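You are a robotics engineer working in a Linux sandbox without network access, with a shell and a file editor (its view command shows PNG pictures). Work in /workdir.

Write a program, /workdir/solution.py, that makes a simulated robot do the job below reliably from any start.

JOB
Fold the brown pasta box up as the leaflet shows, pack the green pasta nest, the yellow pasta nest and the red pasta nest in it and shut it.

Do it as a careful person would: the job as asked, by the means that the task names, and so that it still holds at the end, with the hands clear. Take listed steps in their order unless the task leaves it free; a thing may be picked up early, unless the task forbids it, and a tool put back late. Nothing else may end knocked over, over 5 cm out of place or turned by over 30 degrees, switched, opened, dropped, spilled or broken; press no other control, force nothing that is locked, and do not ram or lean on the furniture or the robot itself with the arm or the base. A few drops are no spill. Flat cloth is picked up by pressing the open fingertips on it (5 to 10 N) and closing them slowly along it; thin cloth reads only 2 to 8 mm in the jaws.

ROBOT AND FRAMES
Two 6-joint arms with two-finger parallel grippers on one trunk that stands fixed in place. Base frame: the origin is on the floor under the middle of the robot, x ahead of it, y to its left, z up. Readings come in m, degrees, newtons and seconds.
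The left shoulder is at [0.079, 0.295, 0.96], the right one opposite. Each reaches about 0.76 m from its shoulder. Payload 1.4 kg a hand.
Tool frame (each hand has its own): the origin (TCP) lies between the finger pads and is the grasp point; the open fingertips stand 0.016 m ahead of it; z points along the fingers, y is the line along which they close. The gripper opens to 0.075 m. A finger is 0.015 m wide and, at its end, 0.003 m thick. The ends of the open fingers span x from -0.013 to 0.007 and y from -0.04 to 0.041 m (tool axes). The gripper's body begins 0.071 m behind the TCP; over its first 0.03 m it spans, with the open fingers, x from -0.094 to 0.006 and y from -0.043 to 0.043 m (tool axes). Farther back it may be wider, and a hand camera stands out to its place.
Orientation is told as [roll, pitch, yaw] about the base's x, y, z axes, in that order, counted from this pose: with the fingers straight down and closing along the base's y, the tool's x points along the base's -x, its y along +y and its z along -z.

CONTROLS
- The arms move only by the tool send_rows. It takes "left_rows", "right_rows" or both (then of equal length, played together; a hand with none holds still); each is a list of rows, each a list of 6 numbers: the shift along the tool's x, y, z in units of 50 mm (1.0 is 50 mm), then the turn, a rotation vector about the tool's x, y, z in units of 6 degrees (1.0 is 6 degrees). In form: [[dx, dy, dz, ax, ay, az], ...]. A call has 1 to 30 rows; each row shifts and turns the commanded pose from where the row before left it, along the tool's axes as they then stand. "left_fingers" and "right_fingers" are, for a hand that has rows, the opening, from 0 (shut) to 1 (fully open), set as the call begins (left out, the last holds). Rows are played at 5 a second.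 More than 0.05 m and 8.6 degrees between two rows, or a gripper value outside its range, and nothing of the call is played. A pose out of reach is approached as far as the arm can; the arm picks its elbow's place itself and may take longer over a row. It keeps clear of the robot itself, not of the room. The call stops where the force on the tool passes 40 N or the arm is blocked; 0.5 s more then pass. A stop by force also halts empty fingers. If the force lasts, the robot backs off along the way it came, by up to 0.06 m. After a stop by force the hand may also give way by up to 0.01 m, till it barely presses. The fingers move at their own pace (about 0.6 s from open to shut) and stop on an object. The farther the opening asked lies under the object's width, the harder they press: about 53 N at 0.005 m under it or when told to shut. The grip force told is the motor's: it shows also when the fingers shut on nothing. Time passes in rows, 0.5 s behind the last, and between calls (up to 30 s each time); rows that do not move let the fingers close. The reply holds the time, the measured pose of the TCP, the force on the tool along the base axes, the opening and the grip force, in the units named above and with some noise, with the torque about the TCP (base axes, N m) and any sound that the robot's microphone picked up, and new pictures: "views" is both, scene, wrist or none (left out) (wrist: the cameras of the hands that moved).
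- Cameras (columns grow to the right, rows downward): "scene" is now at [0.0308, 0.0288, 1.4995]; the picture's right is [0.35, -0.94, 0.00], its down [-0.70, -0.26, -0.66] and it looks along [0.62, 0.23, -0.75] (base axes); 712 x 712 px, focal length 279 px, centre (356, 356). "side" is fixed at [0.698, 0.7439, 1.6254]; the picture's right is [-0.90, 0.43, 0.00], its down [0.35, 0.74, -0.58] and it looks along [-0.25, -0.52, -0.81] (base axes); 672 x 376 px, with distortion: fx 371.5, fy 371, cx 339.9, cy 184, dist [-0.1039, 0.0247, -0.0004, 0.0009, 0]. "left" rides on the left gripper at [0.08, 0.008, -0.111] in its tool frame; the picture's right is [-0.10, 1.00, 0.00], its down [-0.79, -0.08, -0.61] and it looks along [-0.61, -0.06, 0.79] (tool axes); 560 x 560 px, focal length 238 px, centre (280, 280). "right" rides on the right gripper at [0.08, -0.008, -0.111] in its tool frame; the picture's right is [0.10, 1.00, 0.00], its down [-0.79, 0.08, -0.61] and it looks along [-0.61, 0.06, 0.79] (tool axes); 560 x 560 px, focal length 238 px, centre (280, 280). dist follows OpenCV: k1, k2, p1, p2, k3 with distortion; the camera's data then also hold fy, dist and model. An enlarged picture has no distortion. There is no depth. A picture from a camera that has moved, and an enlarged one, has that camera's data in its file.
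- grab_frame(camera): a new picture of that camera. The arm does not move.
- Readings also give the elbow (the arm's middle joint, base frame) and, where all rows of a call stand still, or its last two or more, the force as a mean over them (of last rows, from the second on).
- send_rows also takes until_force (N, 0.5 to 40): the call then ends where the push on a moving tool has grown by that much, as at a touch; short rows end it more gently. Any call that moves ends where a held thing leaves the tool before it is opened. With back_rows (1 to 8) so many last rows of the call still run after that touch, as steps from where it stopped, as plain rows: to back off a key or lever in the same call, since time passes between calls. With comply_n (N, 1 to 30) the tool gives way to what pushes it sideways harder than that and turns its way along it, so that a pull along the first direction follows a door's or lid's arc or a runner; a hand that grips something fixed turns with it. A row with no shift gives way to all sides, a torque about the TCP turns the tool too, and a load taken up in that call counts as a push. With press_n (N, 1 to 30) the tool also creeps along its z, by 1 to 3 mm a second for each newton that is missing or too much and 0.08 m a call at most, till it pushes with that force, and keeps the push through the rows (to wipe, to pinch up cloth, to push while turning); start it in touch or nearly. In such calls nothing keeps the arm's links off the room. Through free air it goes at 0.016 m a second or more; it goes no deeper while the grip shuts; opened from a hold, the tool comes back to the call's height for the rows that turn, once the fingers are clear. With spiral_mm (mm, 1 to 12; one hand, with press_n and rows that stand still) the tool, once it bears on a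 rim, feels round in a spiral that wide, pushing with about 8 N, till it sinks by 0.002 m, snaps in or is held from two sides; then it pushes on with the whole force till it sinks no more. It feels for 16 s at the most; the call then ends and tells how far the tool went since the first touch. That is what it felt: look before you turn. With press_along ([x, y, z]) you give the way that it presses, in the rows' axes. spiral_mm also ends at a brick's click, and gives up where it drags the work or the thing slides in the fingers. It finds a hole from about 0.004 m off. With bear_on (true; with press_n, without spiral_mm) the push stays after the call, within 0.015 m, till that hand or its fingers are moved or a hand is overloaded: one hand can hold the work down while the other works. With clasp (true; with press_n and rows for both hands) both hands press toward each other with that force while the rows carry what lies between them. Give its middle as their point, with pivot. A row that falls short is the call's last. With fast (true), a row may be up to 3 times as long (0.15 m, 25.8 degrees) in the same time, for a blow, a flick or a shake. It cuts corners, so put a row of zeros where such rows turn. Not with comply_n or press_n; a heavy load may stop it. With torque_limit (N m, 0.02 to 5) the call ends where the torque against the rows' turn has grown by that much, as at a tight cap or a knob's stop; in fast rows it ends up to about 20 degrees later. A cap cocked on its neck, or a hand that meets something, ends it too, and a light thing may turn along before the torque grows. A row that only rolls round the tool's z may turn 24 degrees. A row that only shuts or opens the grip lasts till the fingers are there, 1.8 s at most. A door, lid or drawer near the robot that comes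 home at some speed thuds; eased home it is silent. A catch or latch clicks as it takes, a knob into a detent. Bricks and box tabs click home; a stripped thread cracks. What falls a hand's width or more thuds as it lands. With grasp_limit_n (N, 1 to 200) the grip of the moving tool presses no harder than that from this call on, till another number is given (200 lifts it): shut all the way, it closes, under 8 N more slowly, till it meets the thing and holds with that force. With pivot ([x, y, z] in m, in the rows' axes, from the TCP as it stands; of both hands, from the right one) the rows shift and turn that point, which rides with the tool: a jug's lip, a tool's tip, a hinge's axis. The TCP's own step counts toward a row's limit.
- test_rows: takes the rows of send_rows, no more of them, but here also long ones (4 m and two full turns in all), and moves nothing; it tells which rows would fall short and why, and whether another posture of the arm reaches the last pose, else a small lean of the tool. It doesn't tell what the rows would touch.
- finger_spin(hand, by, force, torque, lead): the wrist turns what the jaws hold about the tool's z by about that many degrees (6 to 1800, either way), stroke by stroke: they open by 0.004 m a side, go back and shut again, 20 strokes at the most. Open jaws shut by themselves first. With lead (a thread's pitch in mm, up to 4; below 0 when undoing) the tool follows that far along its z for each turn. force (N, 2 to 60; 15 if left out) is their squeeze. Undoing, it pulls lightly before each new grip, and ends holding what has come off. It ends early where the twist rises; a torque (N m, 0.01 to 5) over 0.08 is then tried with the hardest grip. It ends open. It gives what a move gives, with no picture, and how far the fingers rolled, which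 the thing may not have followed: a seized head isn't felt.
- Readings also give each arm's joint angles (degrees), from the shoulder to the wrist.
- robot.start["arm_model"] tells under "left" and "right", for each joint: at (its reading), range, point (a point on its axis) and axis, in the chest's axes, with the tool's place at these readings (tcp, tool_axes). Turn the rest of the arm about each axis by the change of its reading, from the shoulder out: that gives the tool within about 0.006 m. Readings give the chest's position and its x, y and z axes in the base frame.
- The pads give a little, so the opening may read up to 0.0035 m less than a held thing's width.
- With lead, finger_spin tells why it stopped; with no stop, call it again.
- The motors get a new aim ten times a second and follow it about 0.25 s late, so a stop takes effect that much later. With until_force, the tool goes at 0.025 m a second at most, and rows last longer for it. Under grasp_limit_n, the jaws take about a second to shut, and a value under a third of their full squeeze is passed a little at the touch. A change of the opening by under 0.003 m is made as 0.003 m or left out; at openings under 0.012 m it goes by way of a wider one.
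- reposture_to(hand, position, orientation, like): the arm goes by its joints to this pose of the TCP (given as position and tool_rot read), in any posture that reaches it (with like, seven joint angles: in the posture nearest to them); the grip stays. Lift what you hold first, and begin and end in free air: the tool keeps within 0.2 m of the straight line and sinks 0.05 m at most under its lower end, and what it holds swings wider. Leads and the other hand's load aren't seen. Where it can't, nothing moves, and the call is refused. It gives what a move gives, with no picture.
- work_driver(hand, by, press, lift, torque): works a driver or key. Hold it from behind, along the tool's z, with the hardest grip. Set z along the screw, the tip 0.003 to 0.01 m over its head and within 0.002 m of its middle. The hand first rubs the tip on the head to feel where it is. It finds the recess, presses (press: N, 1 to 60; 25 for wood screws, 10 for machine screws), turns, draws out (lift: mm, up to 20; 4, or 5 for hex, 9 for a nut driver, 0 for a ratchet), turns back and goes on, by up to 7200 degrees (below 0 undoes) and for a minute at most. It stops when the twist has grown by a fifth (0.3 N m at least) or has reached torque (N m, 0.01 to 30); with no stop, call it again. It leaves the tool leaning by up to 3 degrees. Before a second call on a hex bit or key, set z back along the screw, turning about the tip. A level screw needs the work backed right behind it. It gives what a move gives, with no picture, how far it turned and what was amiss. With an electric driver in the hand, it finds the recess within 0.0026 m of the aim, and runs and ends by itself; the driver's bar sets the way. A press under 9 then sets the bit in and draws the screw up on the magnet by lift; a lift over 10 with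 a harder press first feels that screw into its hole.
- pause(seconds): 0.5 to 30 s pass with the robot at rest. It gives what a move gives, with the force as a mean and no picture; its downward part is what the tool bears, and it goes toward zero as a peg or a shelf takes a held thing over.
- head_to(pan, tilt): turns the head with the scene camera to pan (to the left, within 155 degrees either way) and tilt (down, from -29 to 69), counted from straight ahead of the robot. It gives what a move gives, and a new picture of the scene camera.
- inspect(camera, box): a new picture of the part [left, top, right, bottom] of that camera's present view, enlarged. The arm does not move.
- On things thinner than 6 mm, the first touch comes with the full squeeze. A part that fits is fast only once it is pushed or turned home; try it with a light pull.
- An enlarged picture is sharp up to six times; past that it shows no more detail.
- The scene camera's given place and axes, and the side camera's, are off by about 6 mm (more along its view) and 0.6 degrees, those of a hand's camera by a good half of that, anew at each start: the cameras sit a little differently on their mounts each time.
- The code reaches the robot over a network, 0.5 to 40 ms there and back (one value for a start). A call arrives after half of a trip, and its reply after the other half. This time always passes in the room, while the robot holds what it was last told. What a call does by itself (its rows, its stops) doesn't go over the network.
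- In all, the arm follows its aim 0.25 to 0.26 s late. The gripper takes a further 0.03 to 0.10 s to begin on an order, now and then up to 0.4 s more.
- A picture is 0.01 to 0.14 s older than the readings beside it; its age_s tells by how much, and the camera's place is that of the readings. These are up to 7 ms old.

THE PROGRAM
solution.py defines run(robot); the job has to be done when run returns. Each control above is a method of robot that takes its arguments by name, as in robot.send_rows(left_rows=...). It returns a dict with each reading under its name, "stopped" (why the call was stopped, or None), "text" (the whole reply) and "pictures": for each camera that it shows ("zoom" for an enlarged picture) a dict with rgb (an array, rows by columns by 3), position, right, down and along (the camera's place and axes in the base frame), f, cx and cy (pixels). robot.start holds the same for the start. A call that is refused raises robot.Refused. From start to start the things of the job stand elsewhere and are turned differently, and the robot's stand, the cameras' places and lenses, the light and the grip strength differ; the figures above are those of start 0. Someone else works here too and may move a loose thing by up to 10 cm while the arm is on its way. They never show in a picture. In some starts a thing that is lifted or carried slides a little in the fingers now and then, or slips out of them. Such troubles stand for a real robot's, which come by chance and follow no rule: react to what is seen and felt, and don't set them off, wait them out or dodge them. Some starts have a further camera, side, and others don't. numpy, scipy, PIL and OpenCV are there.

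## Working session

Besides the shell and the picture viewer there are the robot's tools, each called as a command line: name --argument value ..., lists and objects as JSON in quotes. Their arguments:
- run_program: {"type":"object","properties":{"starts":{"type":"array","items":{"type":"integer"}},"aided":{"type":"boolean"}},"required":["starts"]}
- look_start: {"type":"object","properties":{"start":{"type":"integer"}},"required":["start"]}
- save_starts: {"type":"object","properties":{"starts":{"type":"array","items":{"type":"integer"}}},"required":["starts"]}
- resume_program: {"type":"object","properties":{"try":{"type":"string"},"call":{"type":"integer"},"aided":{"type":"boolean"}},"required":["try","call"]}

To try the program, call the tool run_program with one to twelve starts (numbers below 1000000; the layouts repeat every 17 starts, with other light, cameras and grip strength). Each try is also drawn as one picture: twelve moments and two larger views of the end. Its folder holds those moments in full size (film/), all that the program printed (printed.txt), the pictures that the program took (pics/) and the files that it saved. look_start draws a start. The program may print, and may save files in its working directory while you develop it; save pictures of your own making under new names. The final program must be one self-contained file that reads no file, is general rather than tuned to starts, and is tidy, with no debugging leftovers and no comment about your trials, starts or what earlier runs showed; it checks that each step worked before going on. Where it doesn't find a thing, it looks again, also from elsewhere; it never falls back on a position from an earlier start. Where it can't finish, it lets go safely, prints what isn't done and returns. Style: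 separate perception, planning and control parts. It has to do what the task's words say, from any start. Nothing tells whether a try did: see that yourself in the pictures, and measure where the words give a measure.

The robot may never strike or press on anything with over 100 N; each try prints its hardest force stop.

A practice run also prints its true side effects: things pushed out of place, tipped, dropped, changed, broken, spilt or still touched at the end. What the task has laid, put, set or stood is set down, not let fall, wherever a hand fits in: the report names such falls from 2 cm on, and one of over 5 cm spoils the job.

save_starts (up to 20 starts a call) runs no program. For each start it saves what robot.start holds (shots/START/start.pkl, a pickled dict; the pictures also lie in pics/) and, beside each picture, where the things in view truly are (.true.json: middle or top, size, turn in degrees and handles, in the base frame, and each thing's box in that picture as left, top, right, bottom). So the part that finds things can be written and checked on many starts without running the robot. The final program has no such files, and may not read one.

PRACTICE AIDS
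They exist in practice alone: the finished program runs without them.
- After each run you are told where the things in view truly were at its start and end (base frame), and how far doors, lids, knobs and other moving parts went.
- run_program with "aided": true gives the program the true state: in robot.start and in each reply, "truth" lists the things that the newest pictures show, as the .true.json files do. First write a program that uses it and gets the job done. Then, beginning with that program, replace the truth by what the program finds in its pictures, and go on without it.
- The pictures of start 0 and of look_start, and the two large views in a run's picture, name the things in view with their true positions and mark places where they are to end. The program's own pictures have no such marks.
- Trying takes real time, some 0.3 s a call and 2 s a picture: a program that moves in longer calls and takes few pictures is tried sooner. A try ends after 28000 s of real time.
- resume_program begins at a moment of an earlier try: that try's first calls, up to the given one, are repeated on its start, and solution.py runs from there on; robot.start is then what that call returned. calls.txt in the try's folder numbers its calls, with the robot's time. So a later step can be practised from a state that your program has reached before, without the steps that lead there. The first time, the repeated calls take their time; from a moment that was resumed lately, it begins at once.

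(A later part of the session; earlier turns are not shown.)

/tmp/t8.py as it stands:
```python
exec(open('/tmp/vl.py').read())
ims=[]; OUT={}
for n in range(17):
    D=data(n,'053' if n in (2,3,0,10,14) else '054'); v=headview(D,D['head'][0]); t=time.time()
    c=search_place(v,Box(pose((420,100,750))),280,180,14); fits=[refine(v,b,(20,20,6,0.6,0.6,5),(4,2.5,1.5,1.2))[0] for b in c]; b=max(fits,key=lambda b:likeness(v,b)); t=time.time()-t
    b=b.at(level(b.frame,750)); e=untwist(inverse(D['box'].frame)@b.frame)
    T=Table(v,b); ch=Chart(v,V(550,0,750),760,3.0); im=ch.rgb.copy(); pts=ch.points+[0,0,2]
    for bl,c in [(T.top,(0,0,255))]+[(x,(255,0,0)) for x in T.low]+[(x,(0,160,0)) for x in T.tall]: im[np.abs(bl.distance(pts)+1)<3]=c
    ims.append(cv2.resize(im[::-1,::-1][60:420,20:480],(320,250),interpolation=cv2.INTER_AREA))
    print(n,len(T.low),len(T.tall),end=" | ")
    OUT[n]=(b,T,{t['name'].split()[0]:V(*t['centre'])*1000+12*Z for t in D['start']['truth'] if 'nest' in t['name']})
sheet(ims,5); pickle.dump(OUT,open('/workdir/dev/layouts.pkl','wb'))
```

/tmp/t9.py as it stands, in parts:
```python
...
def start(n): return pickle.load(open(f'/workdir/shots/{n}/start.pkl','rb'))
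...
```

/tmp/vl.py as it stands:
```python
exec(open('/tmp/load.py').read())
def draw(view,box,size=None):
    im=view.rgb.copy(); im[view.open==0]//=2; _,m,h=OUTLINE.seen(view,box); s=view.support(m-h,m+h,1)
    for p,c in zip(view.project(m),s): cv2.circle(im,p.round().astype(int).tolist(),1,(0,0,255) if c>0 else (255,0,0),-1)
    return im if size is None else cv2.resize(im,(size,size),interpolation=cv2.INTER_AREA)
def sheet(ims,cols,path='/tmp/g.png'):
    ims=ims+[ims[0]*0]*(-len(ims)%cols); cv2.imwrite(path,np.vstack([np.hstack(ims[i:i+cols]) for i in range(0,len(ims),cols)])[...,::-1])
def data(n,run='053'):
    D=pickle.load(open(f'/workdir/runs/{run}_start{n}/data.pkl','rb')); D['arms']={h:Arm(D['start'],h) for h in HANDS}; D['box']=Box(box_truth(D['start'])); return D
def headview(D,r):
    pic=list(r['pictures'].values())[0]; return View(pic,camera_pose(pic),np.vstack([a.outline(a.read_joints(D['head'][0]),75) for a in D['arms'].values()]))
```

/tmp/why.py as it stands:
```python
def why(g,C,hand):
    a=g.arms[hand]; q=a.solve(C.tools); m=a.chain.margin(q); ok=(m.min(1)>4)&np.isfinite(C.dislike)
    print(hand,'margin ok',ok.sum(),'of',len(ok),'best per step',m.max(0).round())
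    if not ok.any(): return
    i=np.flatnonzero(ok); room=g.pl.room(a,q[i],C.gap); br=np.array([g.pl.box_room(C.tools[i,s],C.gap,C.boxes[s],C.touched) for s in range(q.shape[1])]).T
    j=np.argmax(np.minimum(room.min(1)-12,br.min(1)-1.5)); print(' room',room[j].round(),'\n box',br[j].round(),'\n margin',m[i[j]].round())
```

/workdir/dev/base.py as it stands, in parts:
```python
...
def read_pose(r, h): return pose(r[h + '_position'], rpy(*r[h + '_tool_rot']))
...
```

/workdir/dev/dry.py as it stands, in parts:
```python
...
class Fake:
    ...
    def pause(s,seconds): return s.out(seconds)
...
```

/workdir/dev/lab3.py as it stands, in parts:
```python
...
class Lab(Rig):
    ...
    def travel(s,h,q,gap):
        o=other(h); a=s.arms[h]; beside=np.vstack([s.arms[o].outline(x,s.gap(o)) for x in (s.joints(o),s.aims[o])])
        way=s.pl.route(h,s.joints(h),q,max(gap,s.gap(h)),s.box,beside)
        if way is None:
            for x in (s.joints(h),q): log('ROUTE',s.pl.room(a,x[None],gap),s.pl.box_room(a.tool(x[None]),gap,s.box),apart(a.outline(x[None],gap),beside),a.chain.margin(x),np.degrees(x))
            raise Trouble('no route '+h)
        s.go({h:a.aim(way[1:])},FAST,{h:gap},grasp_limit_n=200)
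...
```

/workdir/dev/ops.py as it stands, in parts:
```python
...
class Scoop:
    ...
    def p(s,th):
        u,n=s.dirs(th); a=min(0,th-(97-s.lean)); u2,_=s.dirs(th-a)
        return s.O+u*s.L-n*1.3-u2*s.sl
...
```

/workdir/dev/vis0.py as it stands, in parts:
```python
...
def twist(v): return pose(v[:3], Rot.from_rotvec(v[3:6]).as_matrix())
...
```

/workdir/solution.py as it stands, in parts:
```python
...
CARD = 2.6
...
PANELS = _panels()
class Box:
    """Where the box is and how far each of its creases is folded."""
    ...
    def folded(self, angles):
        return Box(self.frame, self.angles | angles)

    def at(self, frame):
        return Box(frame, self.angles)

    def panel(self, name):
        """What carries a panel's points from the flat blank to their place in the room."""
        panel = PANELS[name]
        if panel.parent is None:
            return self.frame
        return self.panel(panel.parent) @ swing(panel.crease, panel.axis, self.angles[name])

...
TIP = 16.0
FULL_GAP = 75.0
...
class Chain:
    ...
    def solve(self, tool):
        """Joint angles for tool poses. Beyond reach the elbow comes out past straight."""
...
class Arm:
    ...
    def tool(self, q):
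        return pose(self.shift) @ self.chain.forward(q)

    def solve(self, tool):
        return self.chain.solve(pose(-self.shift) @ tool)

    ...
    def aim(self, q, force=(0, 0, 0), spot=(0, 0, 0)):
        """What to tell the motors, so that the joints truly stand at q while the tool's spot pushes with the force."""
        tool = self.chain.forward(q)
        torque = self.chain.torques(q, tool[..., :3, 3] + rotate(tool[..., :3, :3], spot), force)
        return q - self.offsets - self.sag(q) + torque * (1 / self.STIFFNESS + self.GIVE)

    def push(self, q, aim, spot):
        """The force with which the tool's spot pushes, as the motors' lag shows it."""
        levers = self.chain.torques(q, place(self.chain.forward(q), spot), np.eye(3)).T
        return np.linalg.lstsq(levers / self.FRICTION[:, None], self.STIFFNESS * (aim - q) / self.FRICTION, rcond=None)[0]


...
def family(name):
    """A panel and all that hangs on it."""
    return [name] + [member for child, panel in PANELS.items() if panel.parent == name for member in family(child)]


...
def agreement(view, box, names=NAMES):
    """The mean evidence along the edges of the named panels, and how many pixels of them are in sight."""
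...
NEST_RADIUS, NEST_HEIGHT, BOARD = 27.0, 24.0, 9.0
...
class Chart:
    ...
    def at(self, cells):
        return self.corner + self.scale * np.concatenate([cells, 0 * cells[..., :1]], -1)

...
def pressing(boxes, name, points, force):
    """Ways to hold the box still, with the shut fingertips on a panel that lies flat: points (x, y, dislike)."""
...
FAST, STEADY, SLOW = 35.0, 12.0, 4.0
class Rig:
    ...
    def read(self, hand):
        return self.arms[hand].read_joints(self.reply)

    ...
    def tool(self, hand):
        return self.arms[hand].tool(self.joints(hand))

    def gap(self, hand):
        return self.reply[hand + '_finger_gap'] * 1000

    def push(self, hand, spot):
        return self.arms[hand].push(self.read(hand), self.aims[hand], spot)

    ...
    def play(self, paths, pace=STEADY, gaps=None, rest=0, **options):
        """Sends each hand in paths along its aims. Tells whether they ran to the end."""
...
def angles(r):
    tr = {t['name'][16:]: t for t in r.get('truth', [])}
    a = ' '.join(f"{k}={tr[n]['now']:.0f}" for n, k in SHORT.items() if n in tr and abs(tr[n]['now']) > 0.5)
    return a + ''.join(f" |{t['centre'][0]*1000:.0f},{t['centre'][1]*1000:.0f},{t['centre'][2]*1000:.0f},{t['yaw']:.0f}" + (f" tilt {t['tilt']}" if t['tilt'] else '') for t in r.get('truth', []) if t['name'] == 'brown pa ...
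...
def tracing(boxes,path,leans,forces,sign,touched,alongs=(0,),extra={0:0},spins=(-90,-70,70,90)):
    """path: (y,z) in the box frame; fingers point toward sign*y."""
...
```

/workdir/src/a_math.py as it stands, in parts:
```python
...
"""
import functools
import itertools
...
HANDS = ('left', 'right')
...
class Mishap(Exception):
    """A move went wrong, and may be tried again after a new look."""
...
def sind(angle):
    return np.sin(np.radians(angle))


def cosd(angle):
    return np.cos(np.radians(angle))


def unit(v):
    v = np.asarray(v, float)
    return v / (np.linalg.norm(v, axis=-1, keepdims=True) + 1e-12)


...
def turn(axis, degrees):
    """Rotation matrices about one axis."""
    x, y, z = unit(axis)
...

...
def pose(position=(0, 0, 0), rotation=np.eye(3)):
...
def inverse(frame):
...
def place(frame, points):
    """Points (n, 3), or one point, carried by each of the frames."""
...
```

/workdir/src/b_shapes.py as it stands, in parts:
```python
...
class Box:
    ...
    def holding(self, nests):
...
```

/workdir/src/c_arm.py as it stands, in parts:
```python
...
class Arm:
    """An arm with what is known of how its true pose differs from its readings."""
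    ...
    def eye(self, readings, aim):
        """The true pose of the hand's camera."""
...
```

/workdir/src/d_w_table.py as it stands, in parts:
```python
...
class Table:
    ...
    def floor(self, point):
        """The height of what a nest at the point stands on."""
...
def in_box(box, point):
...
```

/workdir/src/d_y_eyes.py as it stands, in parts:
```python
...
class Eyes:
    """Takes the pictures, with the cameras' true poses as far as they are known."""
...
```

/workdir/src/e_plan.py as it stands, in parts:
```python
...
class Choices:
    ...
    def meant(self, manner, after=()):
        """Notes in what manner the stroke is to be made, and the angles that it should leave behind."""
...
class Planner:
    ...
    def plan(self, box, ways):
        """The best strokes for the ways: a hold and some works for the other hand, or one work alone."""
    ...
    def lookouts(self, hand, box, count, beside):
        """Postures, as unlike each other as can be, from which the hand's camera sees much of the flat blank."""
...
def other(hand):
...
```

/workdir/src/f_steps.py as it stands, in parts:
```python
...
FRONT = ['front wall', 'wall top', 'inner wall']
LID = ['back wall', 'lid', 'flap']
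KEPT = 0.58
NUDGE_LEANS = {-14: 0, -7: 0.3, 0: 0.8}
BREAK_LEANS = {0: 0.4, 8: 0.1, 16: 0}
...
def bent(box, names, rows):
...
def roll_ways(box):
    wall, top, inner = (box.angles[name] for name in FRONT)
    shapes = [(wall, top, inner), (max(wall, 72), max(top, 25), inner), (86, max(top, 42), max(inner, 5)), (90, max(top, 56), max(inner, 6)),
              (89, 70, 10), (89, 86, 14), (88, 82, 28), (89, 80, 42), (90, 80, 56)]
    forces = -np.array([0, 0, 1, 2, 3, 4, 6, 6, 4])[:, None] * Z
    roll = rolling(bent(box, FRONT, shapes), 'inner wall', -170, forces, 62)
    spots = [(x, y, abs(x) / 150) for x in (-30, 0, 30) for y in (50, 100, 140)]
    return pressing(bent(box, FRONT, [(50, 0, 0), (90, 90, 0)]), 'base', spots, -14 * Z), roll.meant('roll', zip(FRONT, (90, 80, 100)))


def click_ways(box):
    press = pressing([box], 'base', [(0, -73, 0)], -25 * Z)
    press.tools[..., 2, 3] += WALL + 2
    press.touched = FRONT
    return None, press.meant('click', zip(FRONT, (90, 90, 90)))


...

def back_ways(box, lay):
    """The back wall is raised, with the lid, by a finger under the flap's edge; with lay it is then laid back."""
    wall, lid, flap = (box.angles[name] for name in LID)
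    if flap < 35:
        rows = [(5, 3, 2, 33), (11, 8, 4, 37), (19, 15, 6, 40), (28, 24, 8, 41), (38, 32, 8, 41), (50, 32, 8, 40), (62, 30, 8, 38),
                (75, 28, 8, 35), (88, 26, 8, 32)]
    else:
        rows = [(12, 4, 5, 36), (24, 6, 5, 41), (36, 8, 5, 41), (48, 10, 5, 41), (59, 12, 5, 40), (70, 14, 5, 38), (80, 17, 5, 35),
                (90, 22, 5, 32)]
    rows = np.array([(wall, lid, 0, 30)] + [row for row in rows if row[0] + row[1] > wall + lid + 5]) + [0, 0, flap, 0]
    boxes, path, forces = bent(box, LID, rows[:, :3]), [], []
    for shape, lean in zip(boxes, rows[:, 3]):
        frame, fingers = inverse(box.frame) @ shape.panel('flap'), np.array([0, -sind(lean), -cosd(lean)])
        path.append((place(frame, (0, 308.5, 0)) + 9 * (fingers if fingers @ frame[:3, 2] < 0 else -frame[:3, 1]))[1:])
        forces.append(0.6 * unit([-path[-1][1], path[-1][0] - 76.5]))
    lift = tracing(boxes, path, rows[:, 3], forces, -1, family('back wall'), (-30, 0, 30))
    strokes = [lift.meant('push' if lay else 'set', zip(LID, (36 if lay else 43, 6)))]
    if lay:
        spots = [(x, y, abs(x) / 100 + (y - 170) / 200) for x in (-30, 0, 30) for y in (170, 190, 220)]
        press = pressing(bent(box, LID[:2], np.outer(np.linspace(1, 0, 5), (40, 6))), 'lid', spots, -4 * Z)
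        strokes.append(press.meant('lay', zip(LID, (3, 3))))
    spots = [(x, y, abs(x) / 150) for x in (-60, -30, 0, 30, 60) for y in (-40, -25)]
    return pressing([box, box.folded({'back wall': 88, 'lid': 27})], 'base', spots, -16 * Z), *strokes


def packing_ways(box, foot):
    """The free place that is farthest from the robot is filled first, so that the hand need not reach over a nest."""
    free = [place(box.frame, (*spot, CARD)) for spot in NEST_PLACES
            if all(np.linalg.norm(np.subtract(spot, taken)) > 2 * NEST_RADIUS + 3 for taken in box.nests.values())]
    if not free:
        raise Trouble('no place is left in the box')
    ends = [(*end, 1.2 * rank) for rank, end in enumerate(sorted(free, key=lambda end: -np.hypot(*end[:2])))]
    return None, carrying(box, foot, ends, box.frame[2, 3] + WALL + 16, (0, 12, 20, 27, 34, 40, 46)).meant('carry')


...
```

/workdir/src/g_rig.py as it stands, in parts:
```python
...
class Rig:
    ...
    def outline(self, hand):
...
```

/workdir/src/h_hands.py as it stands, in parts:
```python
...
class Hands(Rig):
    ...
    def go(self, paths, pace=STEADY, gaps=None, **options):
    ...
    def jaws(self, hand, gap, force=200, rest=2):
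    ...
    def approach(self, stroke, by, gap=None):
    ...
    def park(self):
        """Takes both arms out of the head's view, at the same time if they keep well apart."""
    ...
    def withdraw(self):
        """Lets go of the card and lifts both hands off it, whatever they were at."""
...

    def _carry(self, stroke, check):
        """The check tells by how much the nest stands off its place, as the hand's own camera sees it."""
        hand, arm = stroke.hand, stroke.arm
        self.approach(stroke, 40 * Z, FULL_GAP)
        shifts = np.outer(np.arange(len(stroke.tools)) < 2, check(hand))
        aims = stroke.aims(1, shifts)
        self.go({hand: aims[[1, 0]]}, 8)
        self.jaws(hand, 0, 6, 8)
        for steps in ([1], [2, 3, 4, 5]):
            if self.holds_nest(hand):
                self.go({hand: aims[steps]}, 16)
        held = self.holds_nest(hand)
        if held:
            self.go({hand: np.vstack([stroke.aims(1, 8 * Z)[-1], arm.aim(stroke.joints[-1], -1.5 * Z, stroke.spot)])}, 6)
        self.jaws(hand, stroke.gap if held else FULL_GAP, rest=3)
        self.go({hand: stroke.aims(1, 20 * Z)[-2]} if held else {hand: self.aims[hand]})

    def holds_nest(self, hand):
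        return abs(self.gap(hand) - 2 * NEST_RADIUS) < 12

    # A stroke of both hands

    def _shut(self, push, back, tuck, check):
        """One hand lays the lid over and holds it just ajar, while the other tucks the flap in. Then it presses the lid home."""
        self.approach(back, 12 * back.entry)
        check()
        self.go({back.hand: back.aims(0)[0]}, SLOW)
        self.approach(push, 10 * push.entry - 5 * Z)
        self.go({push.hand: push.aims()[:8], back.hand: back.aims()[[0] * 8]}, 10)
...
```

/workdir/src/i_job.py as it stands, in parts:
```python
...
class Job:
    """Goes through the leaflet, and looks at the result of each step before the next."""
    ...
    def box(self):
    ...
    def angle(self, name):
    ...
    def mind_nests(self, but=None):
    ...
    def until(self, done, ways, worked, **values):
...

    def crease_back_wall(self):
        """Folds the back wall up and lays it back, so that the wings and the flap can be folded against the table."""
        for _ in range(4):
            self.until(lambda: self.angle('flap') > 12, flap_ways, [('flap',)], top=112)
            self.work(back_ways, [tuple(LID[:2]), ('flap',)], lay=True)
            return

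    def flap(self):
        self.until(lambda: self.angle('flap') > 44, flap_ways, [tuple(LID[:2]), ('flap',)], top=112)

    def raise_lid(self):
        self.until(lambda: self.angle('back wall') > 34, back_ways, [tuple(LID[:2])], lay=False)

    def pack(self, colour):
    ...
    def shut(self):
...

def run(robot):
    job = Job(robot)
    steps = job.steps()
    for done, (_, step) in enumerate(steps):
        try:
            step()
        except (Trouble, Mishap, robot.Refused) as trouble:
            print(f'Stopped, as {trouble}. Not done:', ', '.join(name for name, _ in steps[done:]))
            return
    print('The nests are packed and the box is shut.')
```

```bash
cd /workdir; python - <<'E'
s=open('src/f_steps.py').read()
old=s[s.index('def back_ways'):s.index('def packing_ways')]
new='''def base_hold(box):
    spots = [(x, y, abs(x) / 150) for x in (-60, -30, 0, 30, 60) for y in (-40, -25)]
    return pressing([box, box.folded({'back wall': 88, 'lid': 27})], 'base', spots, -16 * Z)


def back_ways(box, manner):
    """The back wall is raised, with the lid, by a finger under the flap's edge."""
    wall, lid, flap = (box.angles[name] for name in LID)
    # back wall, lid, how much more the flap bends, and the fingers' lean
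    if flap < 35:
        rows = [(5, 3, 2, 33), (11, 8, 4, 37), (19, 15, 6, 40), (28, 24, 8, 41), (38, 32, 8, 41), (50, 32, 8, 40), (62, 30, 8, 38),
                (75, 28, 8, 35), (88, 26, 8, 32)]
    else:
        rows = [(12, 4, 5, 36), (24, 6, 5, 41), (36, 8, 5, 41), (48, 10, 5, 41), (59, 12, 5, 40), (70, 14, 5, 38), (80, 17, 5, 35),
                (90, 22, 5, 32)]
    rows = np.array([(wall, lid, 0, 30)] + [row for row in rows if row[0] + row[1] > wall + lid + 5]) + [0, 0, flap, 0]
    boxes, path, forces = bent(box, LID, rows[:, :3]), [], []
    for shape, lean in zip(boxes, rows[:, 3]):
        frame, fingers = inverse(box.frame) @ shape.panel('flap'), np.array([0, -sind(lean), -cosd(lean)])
        path.append((place(frame, (0, 308.5, 0)) + 9 * (fingers if fingers @ frame[:3, 2] < 0 else -frame[:3, 1]))[1:])
        forces.append(0.6 * unit([-path[-1][1], path[-1][0] - 76.5]))
    lift = tracing(boxes, path, rows[:, 3], forces, -1, family('back wall'), (-30, 0, 30))
    return base_hold(box), lift.meant(manner, zip(LID, (40, 6)))


def lay_ways(box):
    spots = [(x, y, abs(x) / 100 + (y - 170) / 200) for x in (-30, 0, 30) for y in (170, 190, 220)]
    shapes = np.outer(np.linspace(1, 0, 5), [box.angles[name] for name in LID[:2]])
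    return base_hold(box), pressing(bent(box, LID[:2], shapes), 'lid', spots, -4 * Z).meant('lay', zip(LID, (3, 3)))


'''
s=s.replace(old,new)
s=s.replace("roll.meant('roll', zip(FRONT, (90, 80, 100)))","roll.meant('roll', LOCKED)")
s=s.replace("press.meant('click', zip(FRONT, (90, 90, 90)))","press.meant('click', LOCKED)")
s=s.replace("KEPT = 0.58\n","LOCKED = dict.fromkeys(FRONT + ['left side', 'right side', 'left front ear', 'right front ear'], 90)\nKEPT = 0.58\n")
open('src/f_steps.py','w').write(s)

s=open('src/i_job.py').read()
old=s[s.index('    def crease_back_wall'):s.index('    def flap(self)')]
new='''    def crease_back_wall(self):
        """Folds the back wall up and lays it back, so that the wings and the flap can be folded against the table."""
        worked = [tuple(LID[:2]), ('flap',)]
        self.until(lambda: self.angle('flap') > 12, flap_ways, [('flap',)], top=112)
        self.until(lambda: self.angle('back wall') > 25, back_ways, worked, manner='push')
        self.until(lambda: self.angle('back wall') < 15, lay_ways, worked)

'''
s=s.replace(old,new).replace("lay=False","manner='set'")
old=s[s.index('def run(robot)'):]
new='''    def let_go(self):
        if self.table is not None:
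            self.hands.withdraw()
            with contextlib.suppress(Mishap):
                self.hands.park()


def run(robot):
    job = Job(robot)
    steps = job.steps()
    for done, (_, step) in enumerate(steps):
        try:
            step()
        except (Trouble, Mishap, robot.Refused) as trouble:
            job.let_go()
            print(f'Stopped, as {trouble}. Not done:', ', '.join(name for name, _ in steps[done:]))
            return
    print('The nests are packed and the box is shut.')
'''
s=s.replace("\n\n"+old,"\n"+new)
open('src/i_job.py','w').write(s)
s=open('src/a_math.py').read()
s=s.replace("import functools","import contextlib\nimport functools")
open('src/a_math.py','w').write(s)

s=open('src/h_hands.py').read()
old=s[s.index('    def _carry'):s.index('    # A stroke of both')]
new='''    def _carry(self, stroke, check):
        """The check tells by how much the nest stands off its place, as the hand's own camera sees it."""
        hand = stroke.hand
        self.approach(stroke, 40 * Z, FULL_GAP)
        shifts = np.outer(np.arange(len(stroke.tools)) < 2, check(hand))
        aims = stroke.aims(1, shifts)
        self.go({hand: aims[[1, 0]]}, 8)
        self.jaws(hand, 0, 6, 8)
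        if not self.holds_nest(hand):
            self.jaws(hand, FULL_GAP)
            raise Mishap('the fingers have missed the nest')
        if self.play({hand: aims[1:-1]}, 16):
            self.set_down(stroke, stroke.tools[-1])
        elif self.holds_nest(hand):
            self.go({hand: aims[1]})
            self.set_down(stroke, pose(shifts[0]) @ stroke.tools[0])

    def holds_nest(self, hand):
        return abs(self.gap(hand) - 2 * NEST_RADIUS) < 12

    def set_down(self, stroke, tool):
        hand, arm = stroke.hand, stroke.arm
        above, low, down = arm.solve(pose(np.outer((45, 8, 0), Z)) @ tool)
        self.play({hand: np.array([arm.aim(low), arm.aim(down, -1.5 * Z, stroke.spot)])}, 6)
        self.jaws(hand, stroke.gap, rest=3)
        self.go({hand: arm.aim(np.array([low, above]))})

'''
s=s.replace(old,new)
open('src/h_hands.py','w').write(s)
E
ls runs/053_start2/pics | head -8; df -h /workdir | tail -1; du -sh runs
cat > dev/harness.py <<'E'


# ---------------------------------------------------------------- development harness
import pickle,time,traceback,os
np.set_printoptions(precision=1, suppress=True, linewidth=170)
_log=open('log.txt','w')
def log(*a): print(*a,file=_log,flush=True)
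SHORT={'left side':'L','right side':'R','left front ear':'lf','right front ear':'rf','left back ear':'lb','right back ear':'rb','front wall':'F','wall top':'T','inner wall':'I','back wall':'B','lid':'D','flap':'P','left wing':'lw','right wing':'rw'}
TRUE={'lid flap':'flap','left lid wing':'left wing','right lid wing':'right wing'}
def yaw(f): return np.degrees(np.arctan2(f[1,0],f[0,0]))
def fmt(v,k=0): return ','.join(f'{x:.{k}f}' for x in v)
def show(a): return ' '.join(f'{k}={a[n]:.0f}' for n,k in SHORT.items() if abs(a.get(n,0))>0.5)
class Dev:
    truth=False; calls=0; angles={}; frame=None; tilt=0; nests={}; map=np.eye(4); looks=[]; job=None; step=0; t=0; spots={}; said=''
class Proxy:
    def __init__(s,robot): s.r=robot; s.start=robot.start; s.Refused=robot.Refused; s.note(robot.start)
    def note(s,r):
        Dev.t=r.get('t',Dev.t)
        for t in r.get('truth',[]):
            n=t['name'][16:]; n=TRUE.get(n,n)
            if t['name']=='brown pasta box': Dev.frame=pose([t['centre'][0]*1000,t['centre'][1]*1000,750],turn(Z,t['yaw'])); Dev.tilt=t['tilt']
            elif t['name'].startswith('brown pasta box') and n in PANELS: Dev.angles[n]=t['now']
            elif t['name'].endswith('pasta nest'): Dev.nests[t['name'].split()[0]]=np.r_[np.array(t['centre'])*1000-12*Z,t['tilt']]
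    def __getattr__(s,name):
        def call(**k):
            Dev.calls+=1; r=getattr(s.r,name)(**k); s.note(r)
            for l in r['text'].split('\n'):
                if 'heard' in l or 'out of reach' in l: log('   !!',l[:120])
            if r.get('stopped'): log('   STOP',Dev.calls,str(r['stopped'])[:90])
            return r
        return call
def true_box(box): return box if Dev.frame is None else Box(Dev.map@Dev.frame,dict(Dev.angles),box.nests)
def wrap(cls,name):
    def deco(f):
        old=getattr(cls,name); setattr(cls,name,lambda s,*a,**k:f(s,lambda:old(s,*a,**k),*a,**k))
    return deco
@wrap(Rig,'play')
def _(s,old,paths,pace=STEADY,gaps=None,**k):
    ok=old()
    if pace<FAST and s.box is not None:
        b=true_box(s.box); out=[]
        for h in paths:
            spot=Dev.spots.get(h,TIP*Z); out.append(f"{h[0]} {fmt(place(inverse(b.frame)@s.tool(h),spot))} F{fmt(b.frame[:3,:3].T@s.push(h,spot))}"+(f" g{s.gap(h):.0f}" if s.gap(h)>1.5 else ''))
        now=show(Dev.angles).split()+([f'@{fmt(b.frame[:2,3])},{yaw(b.frame):.0f}']+[f'tilt{Dev.tilt}']*(Dev.tilt>0) if Dev.frame is not None else [])
        log('     .',Dev.calls,' | '.join(out),'||',' '.join(x for x in now if x not in Dev.said)); Dev.said=now
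    return ok
for _n in ('_nudge','_push','_roll','_lay','_click','_lug','_carry','_slide'):
    @wrap(Hands,_n)
    def _(s,old,k,*a,**kw):
        Dev.spots[k.hand]=k.spot; log('    ',k.manner); return old()
@wrap(Hands,'perform')
def _(s,old,plan,check):
    for k in plan[::-1]: Dev.spots[k.hand]=k.spot
    d=lambda k:f"{k.manner}:{k.hand[0]}{k.cost:.1f} z({fmt((s.box.frame[:3,:3].T@k.tools[0,:3,2])*100)})"
    log('  PLAN',' '.join(map(d,plan)),*([fmt(plan[0].boxes[-1].frame[:2,3]),round(yaw(plan[0].boxes[-1].frame))] if plan[0].manner in('lug','slide') else []))
    try: return old()
    except Mishap as e: log('  MISHAP',e); raise
@wrap(Hands,'withdraw')
def _(s,old): log('  withdraw'); old()
def record(kind,view,*a): Dev.looks.append((kind,Dev.calls,view.frame,view.f,view.centre,np.packbits(view.open),*a))
@wrap(Eyes,'zoom')
def _(s,old,*a): Dev.view=old(); return Dev.view
@wrap(Eyes,'from_hand')
def _(s,old,*a): Dev.view=old(); return Dev.view
@wrap(Eyes,'find_box')
def _(s,old,box,worked):
    t=time.process_time()
    try: found,q=old()
    except Trouble:
        if not Dev.truth: raise
        found,q=box,0.3; log('  LOST')
    tb=true_box(found); pack=lambda b:(b.frame,b.angles,b.nests); record('box',Dev.view,pack(box),worked,pack(tb),pack(found))
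    e=inverse(tb.frame)@found.frame; bad={n:found.angles[n]-tb.angles[n] for n in SHORT if abs(found.angles[n]-tb.angles[n])>2.5}
    log(f'  LOOK #{Dev.calls} t={Dev.t:.0f} q={q:.2f} @{fmt(found.frame[:2,3])},{yaw(found.frame):.0f} err {fmt(e[:2,3],1)},{yaw(e):.1f} [{show(bad)}] cpu {time.process_time()-t:.0f}:',show(tb.angles))
    if Dev.truth: found=tb if np.linalg.norm(e[:2,3])>4 or abs(yaw(e))>2 else tb.at(found.frame)
    return found,q
@wrap(Job,'check_box')
def _(s,old):
    try: old()
    finally: log(f'    check {agreement(Dev.view,s.box)[0]:.2f}/{s.quality:.2f}')
@wrap(Job,'check_nest')
def _(s,old,colour,hand):
    try: d=old(); log('    nest off',d); return d
    finally: record('nest',Dev.view,colour,s.loose[colour],{c:place(Dev.map,p[:3]) for c,p in Dev.nests.items()})
@wrap(Job,'look_for_nests')
def _(s,old):
    if Dev.step==0 and Dev.frame is not None: Dev.map=s.box.frame@inverse(Dev.frame)
    old(); all_=s.loose|{c:place(s.box.frame,(*p,CARD)) for c,p in s.box.nests.items()}
    log(f'  NESTS #{Dev.calls}',*[f"{c} {fmt(s.box.nests.get(c,p))}"+(f" err {fmt(p-place(Dev.map,Dev.nests[c][:3]))}"+(f" tilt{Dev.nests[c][3]}" if Dev.nests[c][3] else '') if c in Dev.nests else '')+';' for c,p in all_.items()])
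    checkpoint(s)
@wrap(Job,'look')
def _(s,old,*a): old(); checkpoint(s)
def plain(b): return dict(vars(b))
def checkpoint(j):
    h=j.hands; os.makedirs('ck',exist_ok=True)
    pickle.dump(dict(step=Dev.step,map=Dev.map,arms={n:(a.offsets,a.shift,a.mount) for n,a in h.arms.items()},start=Dev.start,aims=h.aims,clicks=h.clicks,box=(h.box.frame,h.box.angles,h.box.nests),
        eyes=(j.eyes.error,{k:(v if k!='rgb' else np.broadcast_to(np.zeros(3,'u1'),v.shape)[:,:,:0]) for k,v in j.eyes.picture.items()}),table=(j.table.height,plain(j.table.top),[plain(b) for b in j.table.tall],[plain(b) for b in j.table.low]),
        job={k:v for k,v in vars(j).items() if k not in('hands','eyes','table')}),open(f'ck/{Dev.calls}.pkl','wb'))
    pickle.dump(Dev.looks,open('looks.pkl','wb'))
def make(cls,d): o=cls.__new__(cls); vars(o).update(d); return o
def restore(p,path):
    c=pickle.load(open(path,'rb')); now=p.start; p.start=Dev.start=c['start']; j=Job(p); h=j.hands; h.reply=now
    for n,a in h.arms.items(): a.offsets,a.shift,a.mount=c['arms'][n]
    h.aims,h.clicks,h.box=c['aims'],c['clicks'],Box(*c['box']); j.eyes.error,j.eyes.picture=c['eyes']; vars(j).update(c['job'])
    t=c['table']; j.table=make(Table,dict(height=t[0],top=make(Block,t[1]),tall=[make(Block,b) for b in t[2]],low=[make(Block,b) for b in t[3]])); j.mind_nests()
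    Dev.map,Dev.step,Dev.calls=c['map'],c['step'],int(os.path.basename(path)[:-4])
    if 'left_position' not in now: h.reply=p.pause(seconds=0.5)
    return j
def develop(robot,truth=True,resume=None,first=None,last=99,extra=None):
    Dev.truth=truth; p=Proxy(robot)
    if resume: j=restore(p,resume)
    else:
        Dev.start={k:v for k,v in robot.start.items() if k not in('pictures','truth')}|{'pictures':{h:{k:v for k,v in robot.start['pictures'][h].items() if k!='rgb'} for h in HANDS}}; j=Job(p)
    Dev.job=j
    try:
        for i,(name,step) in enumerate(j.steps()):
            if (Dev.step if first is None else first)<=i<=last:
                Dev.step=i; log(f'== {i} {name} t={Dev.t:.0f}'); step()
        if extra: extra(j)
        log('DONE',f't={Dev.t:.0f} cpu={time.process_time():.0f}')
    except (Trouble,Mishap) as e: log('TROUBLE',e); j.let_go()
    except Exception: log('CRASH',traceback.format_exc()[-900:])
    pickle.dump(Dev.looks,open('looks.pkl','wb'))
E
cat > mk.sh <<'E'
#!/bin/bash
# usage: mk.sh 'arguments of develop'   |   mk.sh final
cd /workdir
if [ "$1" = final ]; then cat src/[a-y]_*.py > solution.py; else (cat src/[a-y]_*.py dev/harness.py ${2:+dev/$2}; echo "def run(robot): develop(robot,$1)") > solution.py; fi
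python -m py_compile solution.py && wc -l solution.py
E
./mk.sh 'last=0'; python -m pyflakes solution.py 2>/dev/null | head
```

```text
000_left.json
000_left.png
000_right.json
000_right.png
000_scene.json
000_scene.png
000_side.json
000_side.png
/dev/vda        252G  2.5G   79G   3% /
872M	runs
2182 solution.py
```

```bash
cd /workdir; mkdir -p dev/old; mv dev/e*.py dev/lab.py dev/lab3.py dev/ops.py dev/kin.py dev/base.py dev/vis0.py dev/collect*.py dev/old/
cat > dev/dry.py <<'E'
"""Kinematic dry run: dry.py N... (layouts)"""
import os,sys,glob,pickle; os.makedirs(d:=f'/tmp/dry{sys.argv[1]}',exist_ok=True); os.chdir(d)
for f in sorted(glob.glob('/workdir/src/[a-y]_*.py'))+['/workdir/dev/harness.py']: exec(compile(open(f).read(),f,'exec'))
L=pickle.load(open('/workdir/dev/layouts.pkl','rb'))
class Fake:
    Refused=KeyError
    def __init__(s,S): s.start=S; s.r=dict(S,stopped=None,text=''); s.a={h:Arm(S,h) for h in HANDS}; s.T={h:s.a[h].read_pose(S) for h in HANDS}
    def out(s,dt):
        s.r=dict(s.r,t=s.r['t']+dt)
        for h,T in s.T.items(): s.r[h+'_position']=T[:3,3]/1000; s.r[h+'_tool_rot']=Rotation.from_matrix(T[:3,:3]*[-1,1,-1]).as_euler('xyz',degrees=True)
        return s.r
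    def send_rows(s,**k):
        for h in HANDS:
            for r in k.get(h+'_rows',[]):
                assert np.linalg.norm(r[:3])<=1 and np.linalg.norm(r[3:])*6<8.6,r
                s.T[h]=s.T[h]@twist(np.array(r)*np.r_[[50]*3,[np.radians(6)]*3]); n=len(k[h+'_rows'])
            if h+'_fingers' in k: s.r[h+'_finger_gap']=max(k[h+'_fingers']*0.075,0.054*(k['grasp_limit_n']==6))
        return s.out(0.5+0.2*n)
    def pause(s,seconds): return s.out(seconds)
def prepare(j):
    h=j.hands; h.go({k:Arm.REST for k in HANDS},FAST); h.box,j.table,n=L[N]; j.loose={c:p-24*Z for c,p in n.items()}; j.mind_nests()
    for hand in HANDS:
        for q in h.planner.lookouts(hand,j.box,8,h.outline(other(hand))): h.travel(hand,q,FULL_GAP)
        h.park()
Job.prepare=prepare; Job.check_box=lambda j:None; Job.check_nest=lambda j,*a:np.zeros(3); Job.look_for_nests=lambda j:j.mind_nests()
Eyes.find_box=lambda e,box,*a:(box,0.4); checkpoint=lambda j:None
@wrap(Hands,'perform')
def _(s,old,plan,check):
    keep=Arm.STIFFNESS,Arm.GIVE; Arm.STIFFNESS=keep[0]*1e3; Arm.GIVE=keep[1]*0
    try: old()
    finally: Arm.STIFFNESS,Arm.GIVE=keep
    if plan[0].manner=='click': s.clicks=2
    if plan[0].manner=='carry':
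        j=Dev.job; c=min(j.loose,key=lambda c:np.linalg.norm(j.loose[c]-plan[0].points[0])); p=plan[0].points[-1].copy(); p[2]=j.table.floor(p); j.loose[c]=p
        if in_box(s.box,p): del j.loose[c]; s.box=s.box.holding(s.box.nests|{c:place(inverse(s.box.frame),p)[:2]})
for N in map(int,sys.argv[1:]):
    _log=open(f'/tmp/dry{N}.txt','w'); Dev.step=Dev.calls=0; t=time.time(); develop(Fake(pickle.load(open(f'/workdir/shots/{N}/start.pkl','rb'))))
    ls=open(f'/tmp/dry{N}.txt').read().split('\n'); step=''
    print(N,f'calls {Dev.calls} real {time.time()-t:.0f}',end=': ')
    for i,l in enumerate(ls):
        if l.startswith('=='): step=l.split(' t=')[0][3:]
        if 'MISHAP' in l or 'TROUBLE' in l or 'DONE' in l or 'withdraw' in l: print(f'[{step}]',l.strip(),end='; ')
        if 'CRASH' in l: print('\n'.join(ls[i:]))
    print(flush=True)
E
time python dev/dry.py 9
```

```text
9 calls 1 real 0: CRASH arm.tool(q), (0, 0, TIP)), min(room(q[None])[0], 10) - 2) for q in (start, goal)]
                                                  ~~~~^^^^^^^^^
  File "/workdir/src/e_plan.py", line 204, in room
    return np.min([self.room(arm, q, gap) - 6, self.box_room(tools, gap, box), apart(arm.outline(q, gap), beside) - 8,
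                                               ~~~~~~~~~~~~~^^^^^^^^^^^^^^^^^
  File "/workdir/src/e_plan.py", line 67, in box_room
    blocks = {name: block for name, block in [*box.blocks().items(), *enumerate(self.low)]
                                               ~~~~~~~~~~^^
  File "/workdir/src/b_shapes.py", line 108, in blocks
    | {colour: nest_block(place(self.frame, (*spot, CARD))) for colour, spot in self.nests.items()})
                                                                                ^^^^^^^^^^
AttributeError: 'Box' object has no attribute 'nests'



real	0m0.784s
user	0m0.792s
sys	0m0.108s
```

```bash
cd /workdir; python /tmp/t8.py >/dev/null; (timeout 500 python dev/dry.py 9 3 0 > /tmp/a.txt 2>&1 &  timeout 500 python dev/dry.py 2 16 14 > /tmp/b.txt 2>&1; wait); cat /tmp/a.txt /tmp/b.txt | cut -c1-700
```

```text
9 calls 300 real 18: [16 shutting the lid] DONE t=765 cpu=18; 
3 calls 300 real 16: [16 shutting the lid] DONE t=741 cpu=34; 
0 calls 318 real 20: [16 shutting the lid] DONE t=788 cpu=55; 
2 calls 296 real 32: [16 shutting the lid] DONE t=736 cpu=32; 
16 calls 320 real 22: [16 shutting the lid] DONE t=794 cpu=54; 
14 calls 316 real 35: [16 shutting the lid] DONE t=772 cpu=89; 
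```

```bash
cd /workdir
./mk.sh 'truth=True'
```

```text
2182 solution.py
```

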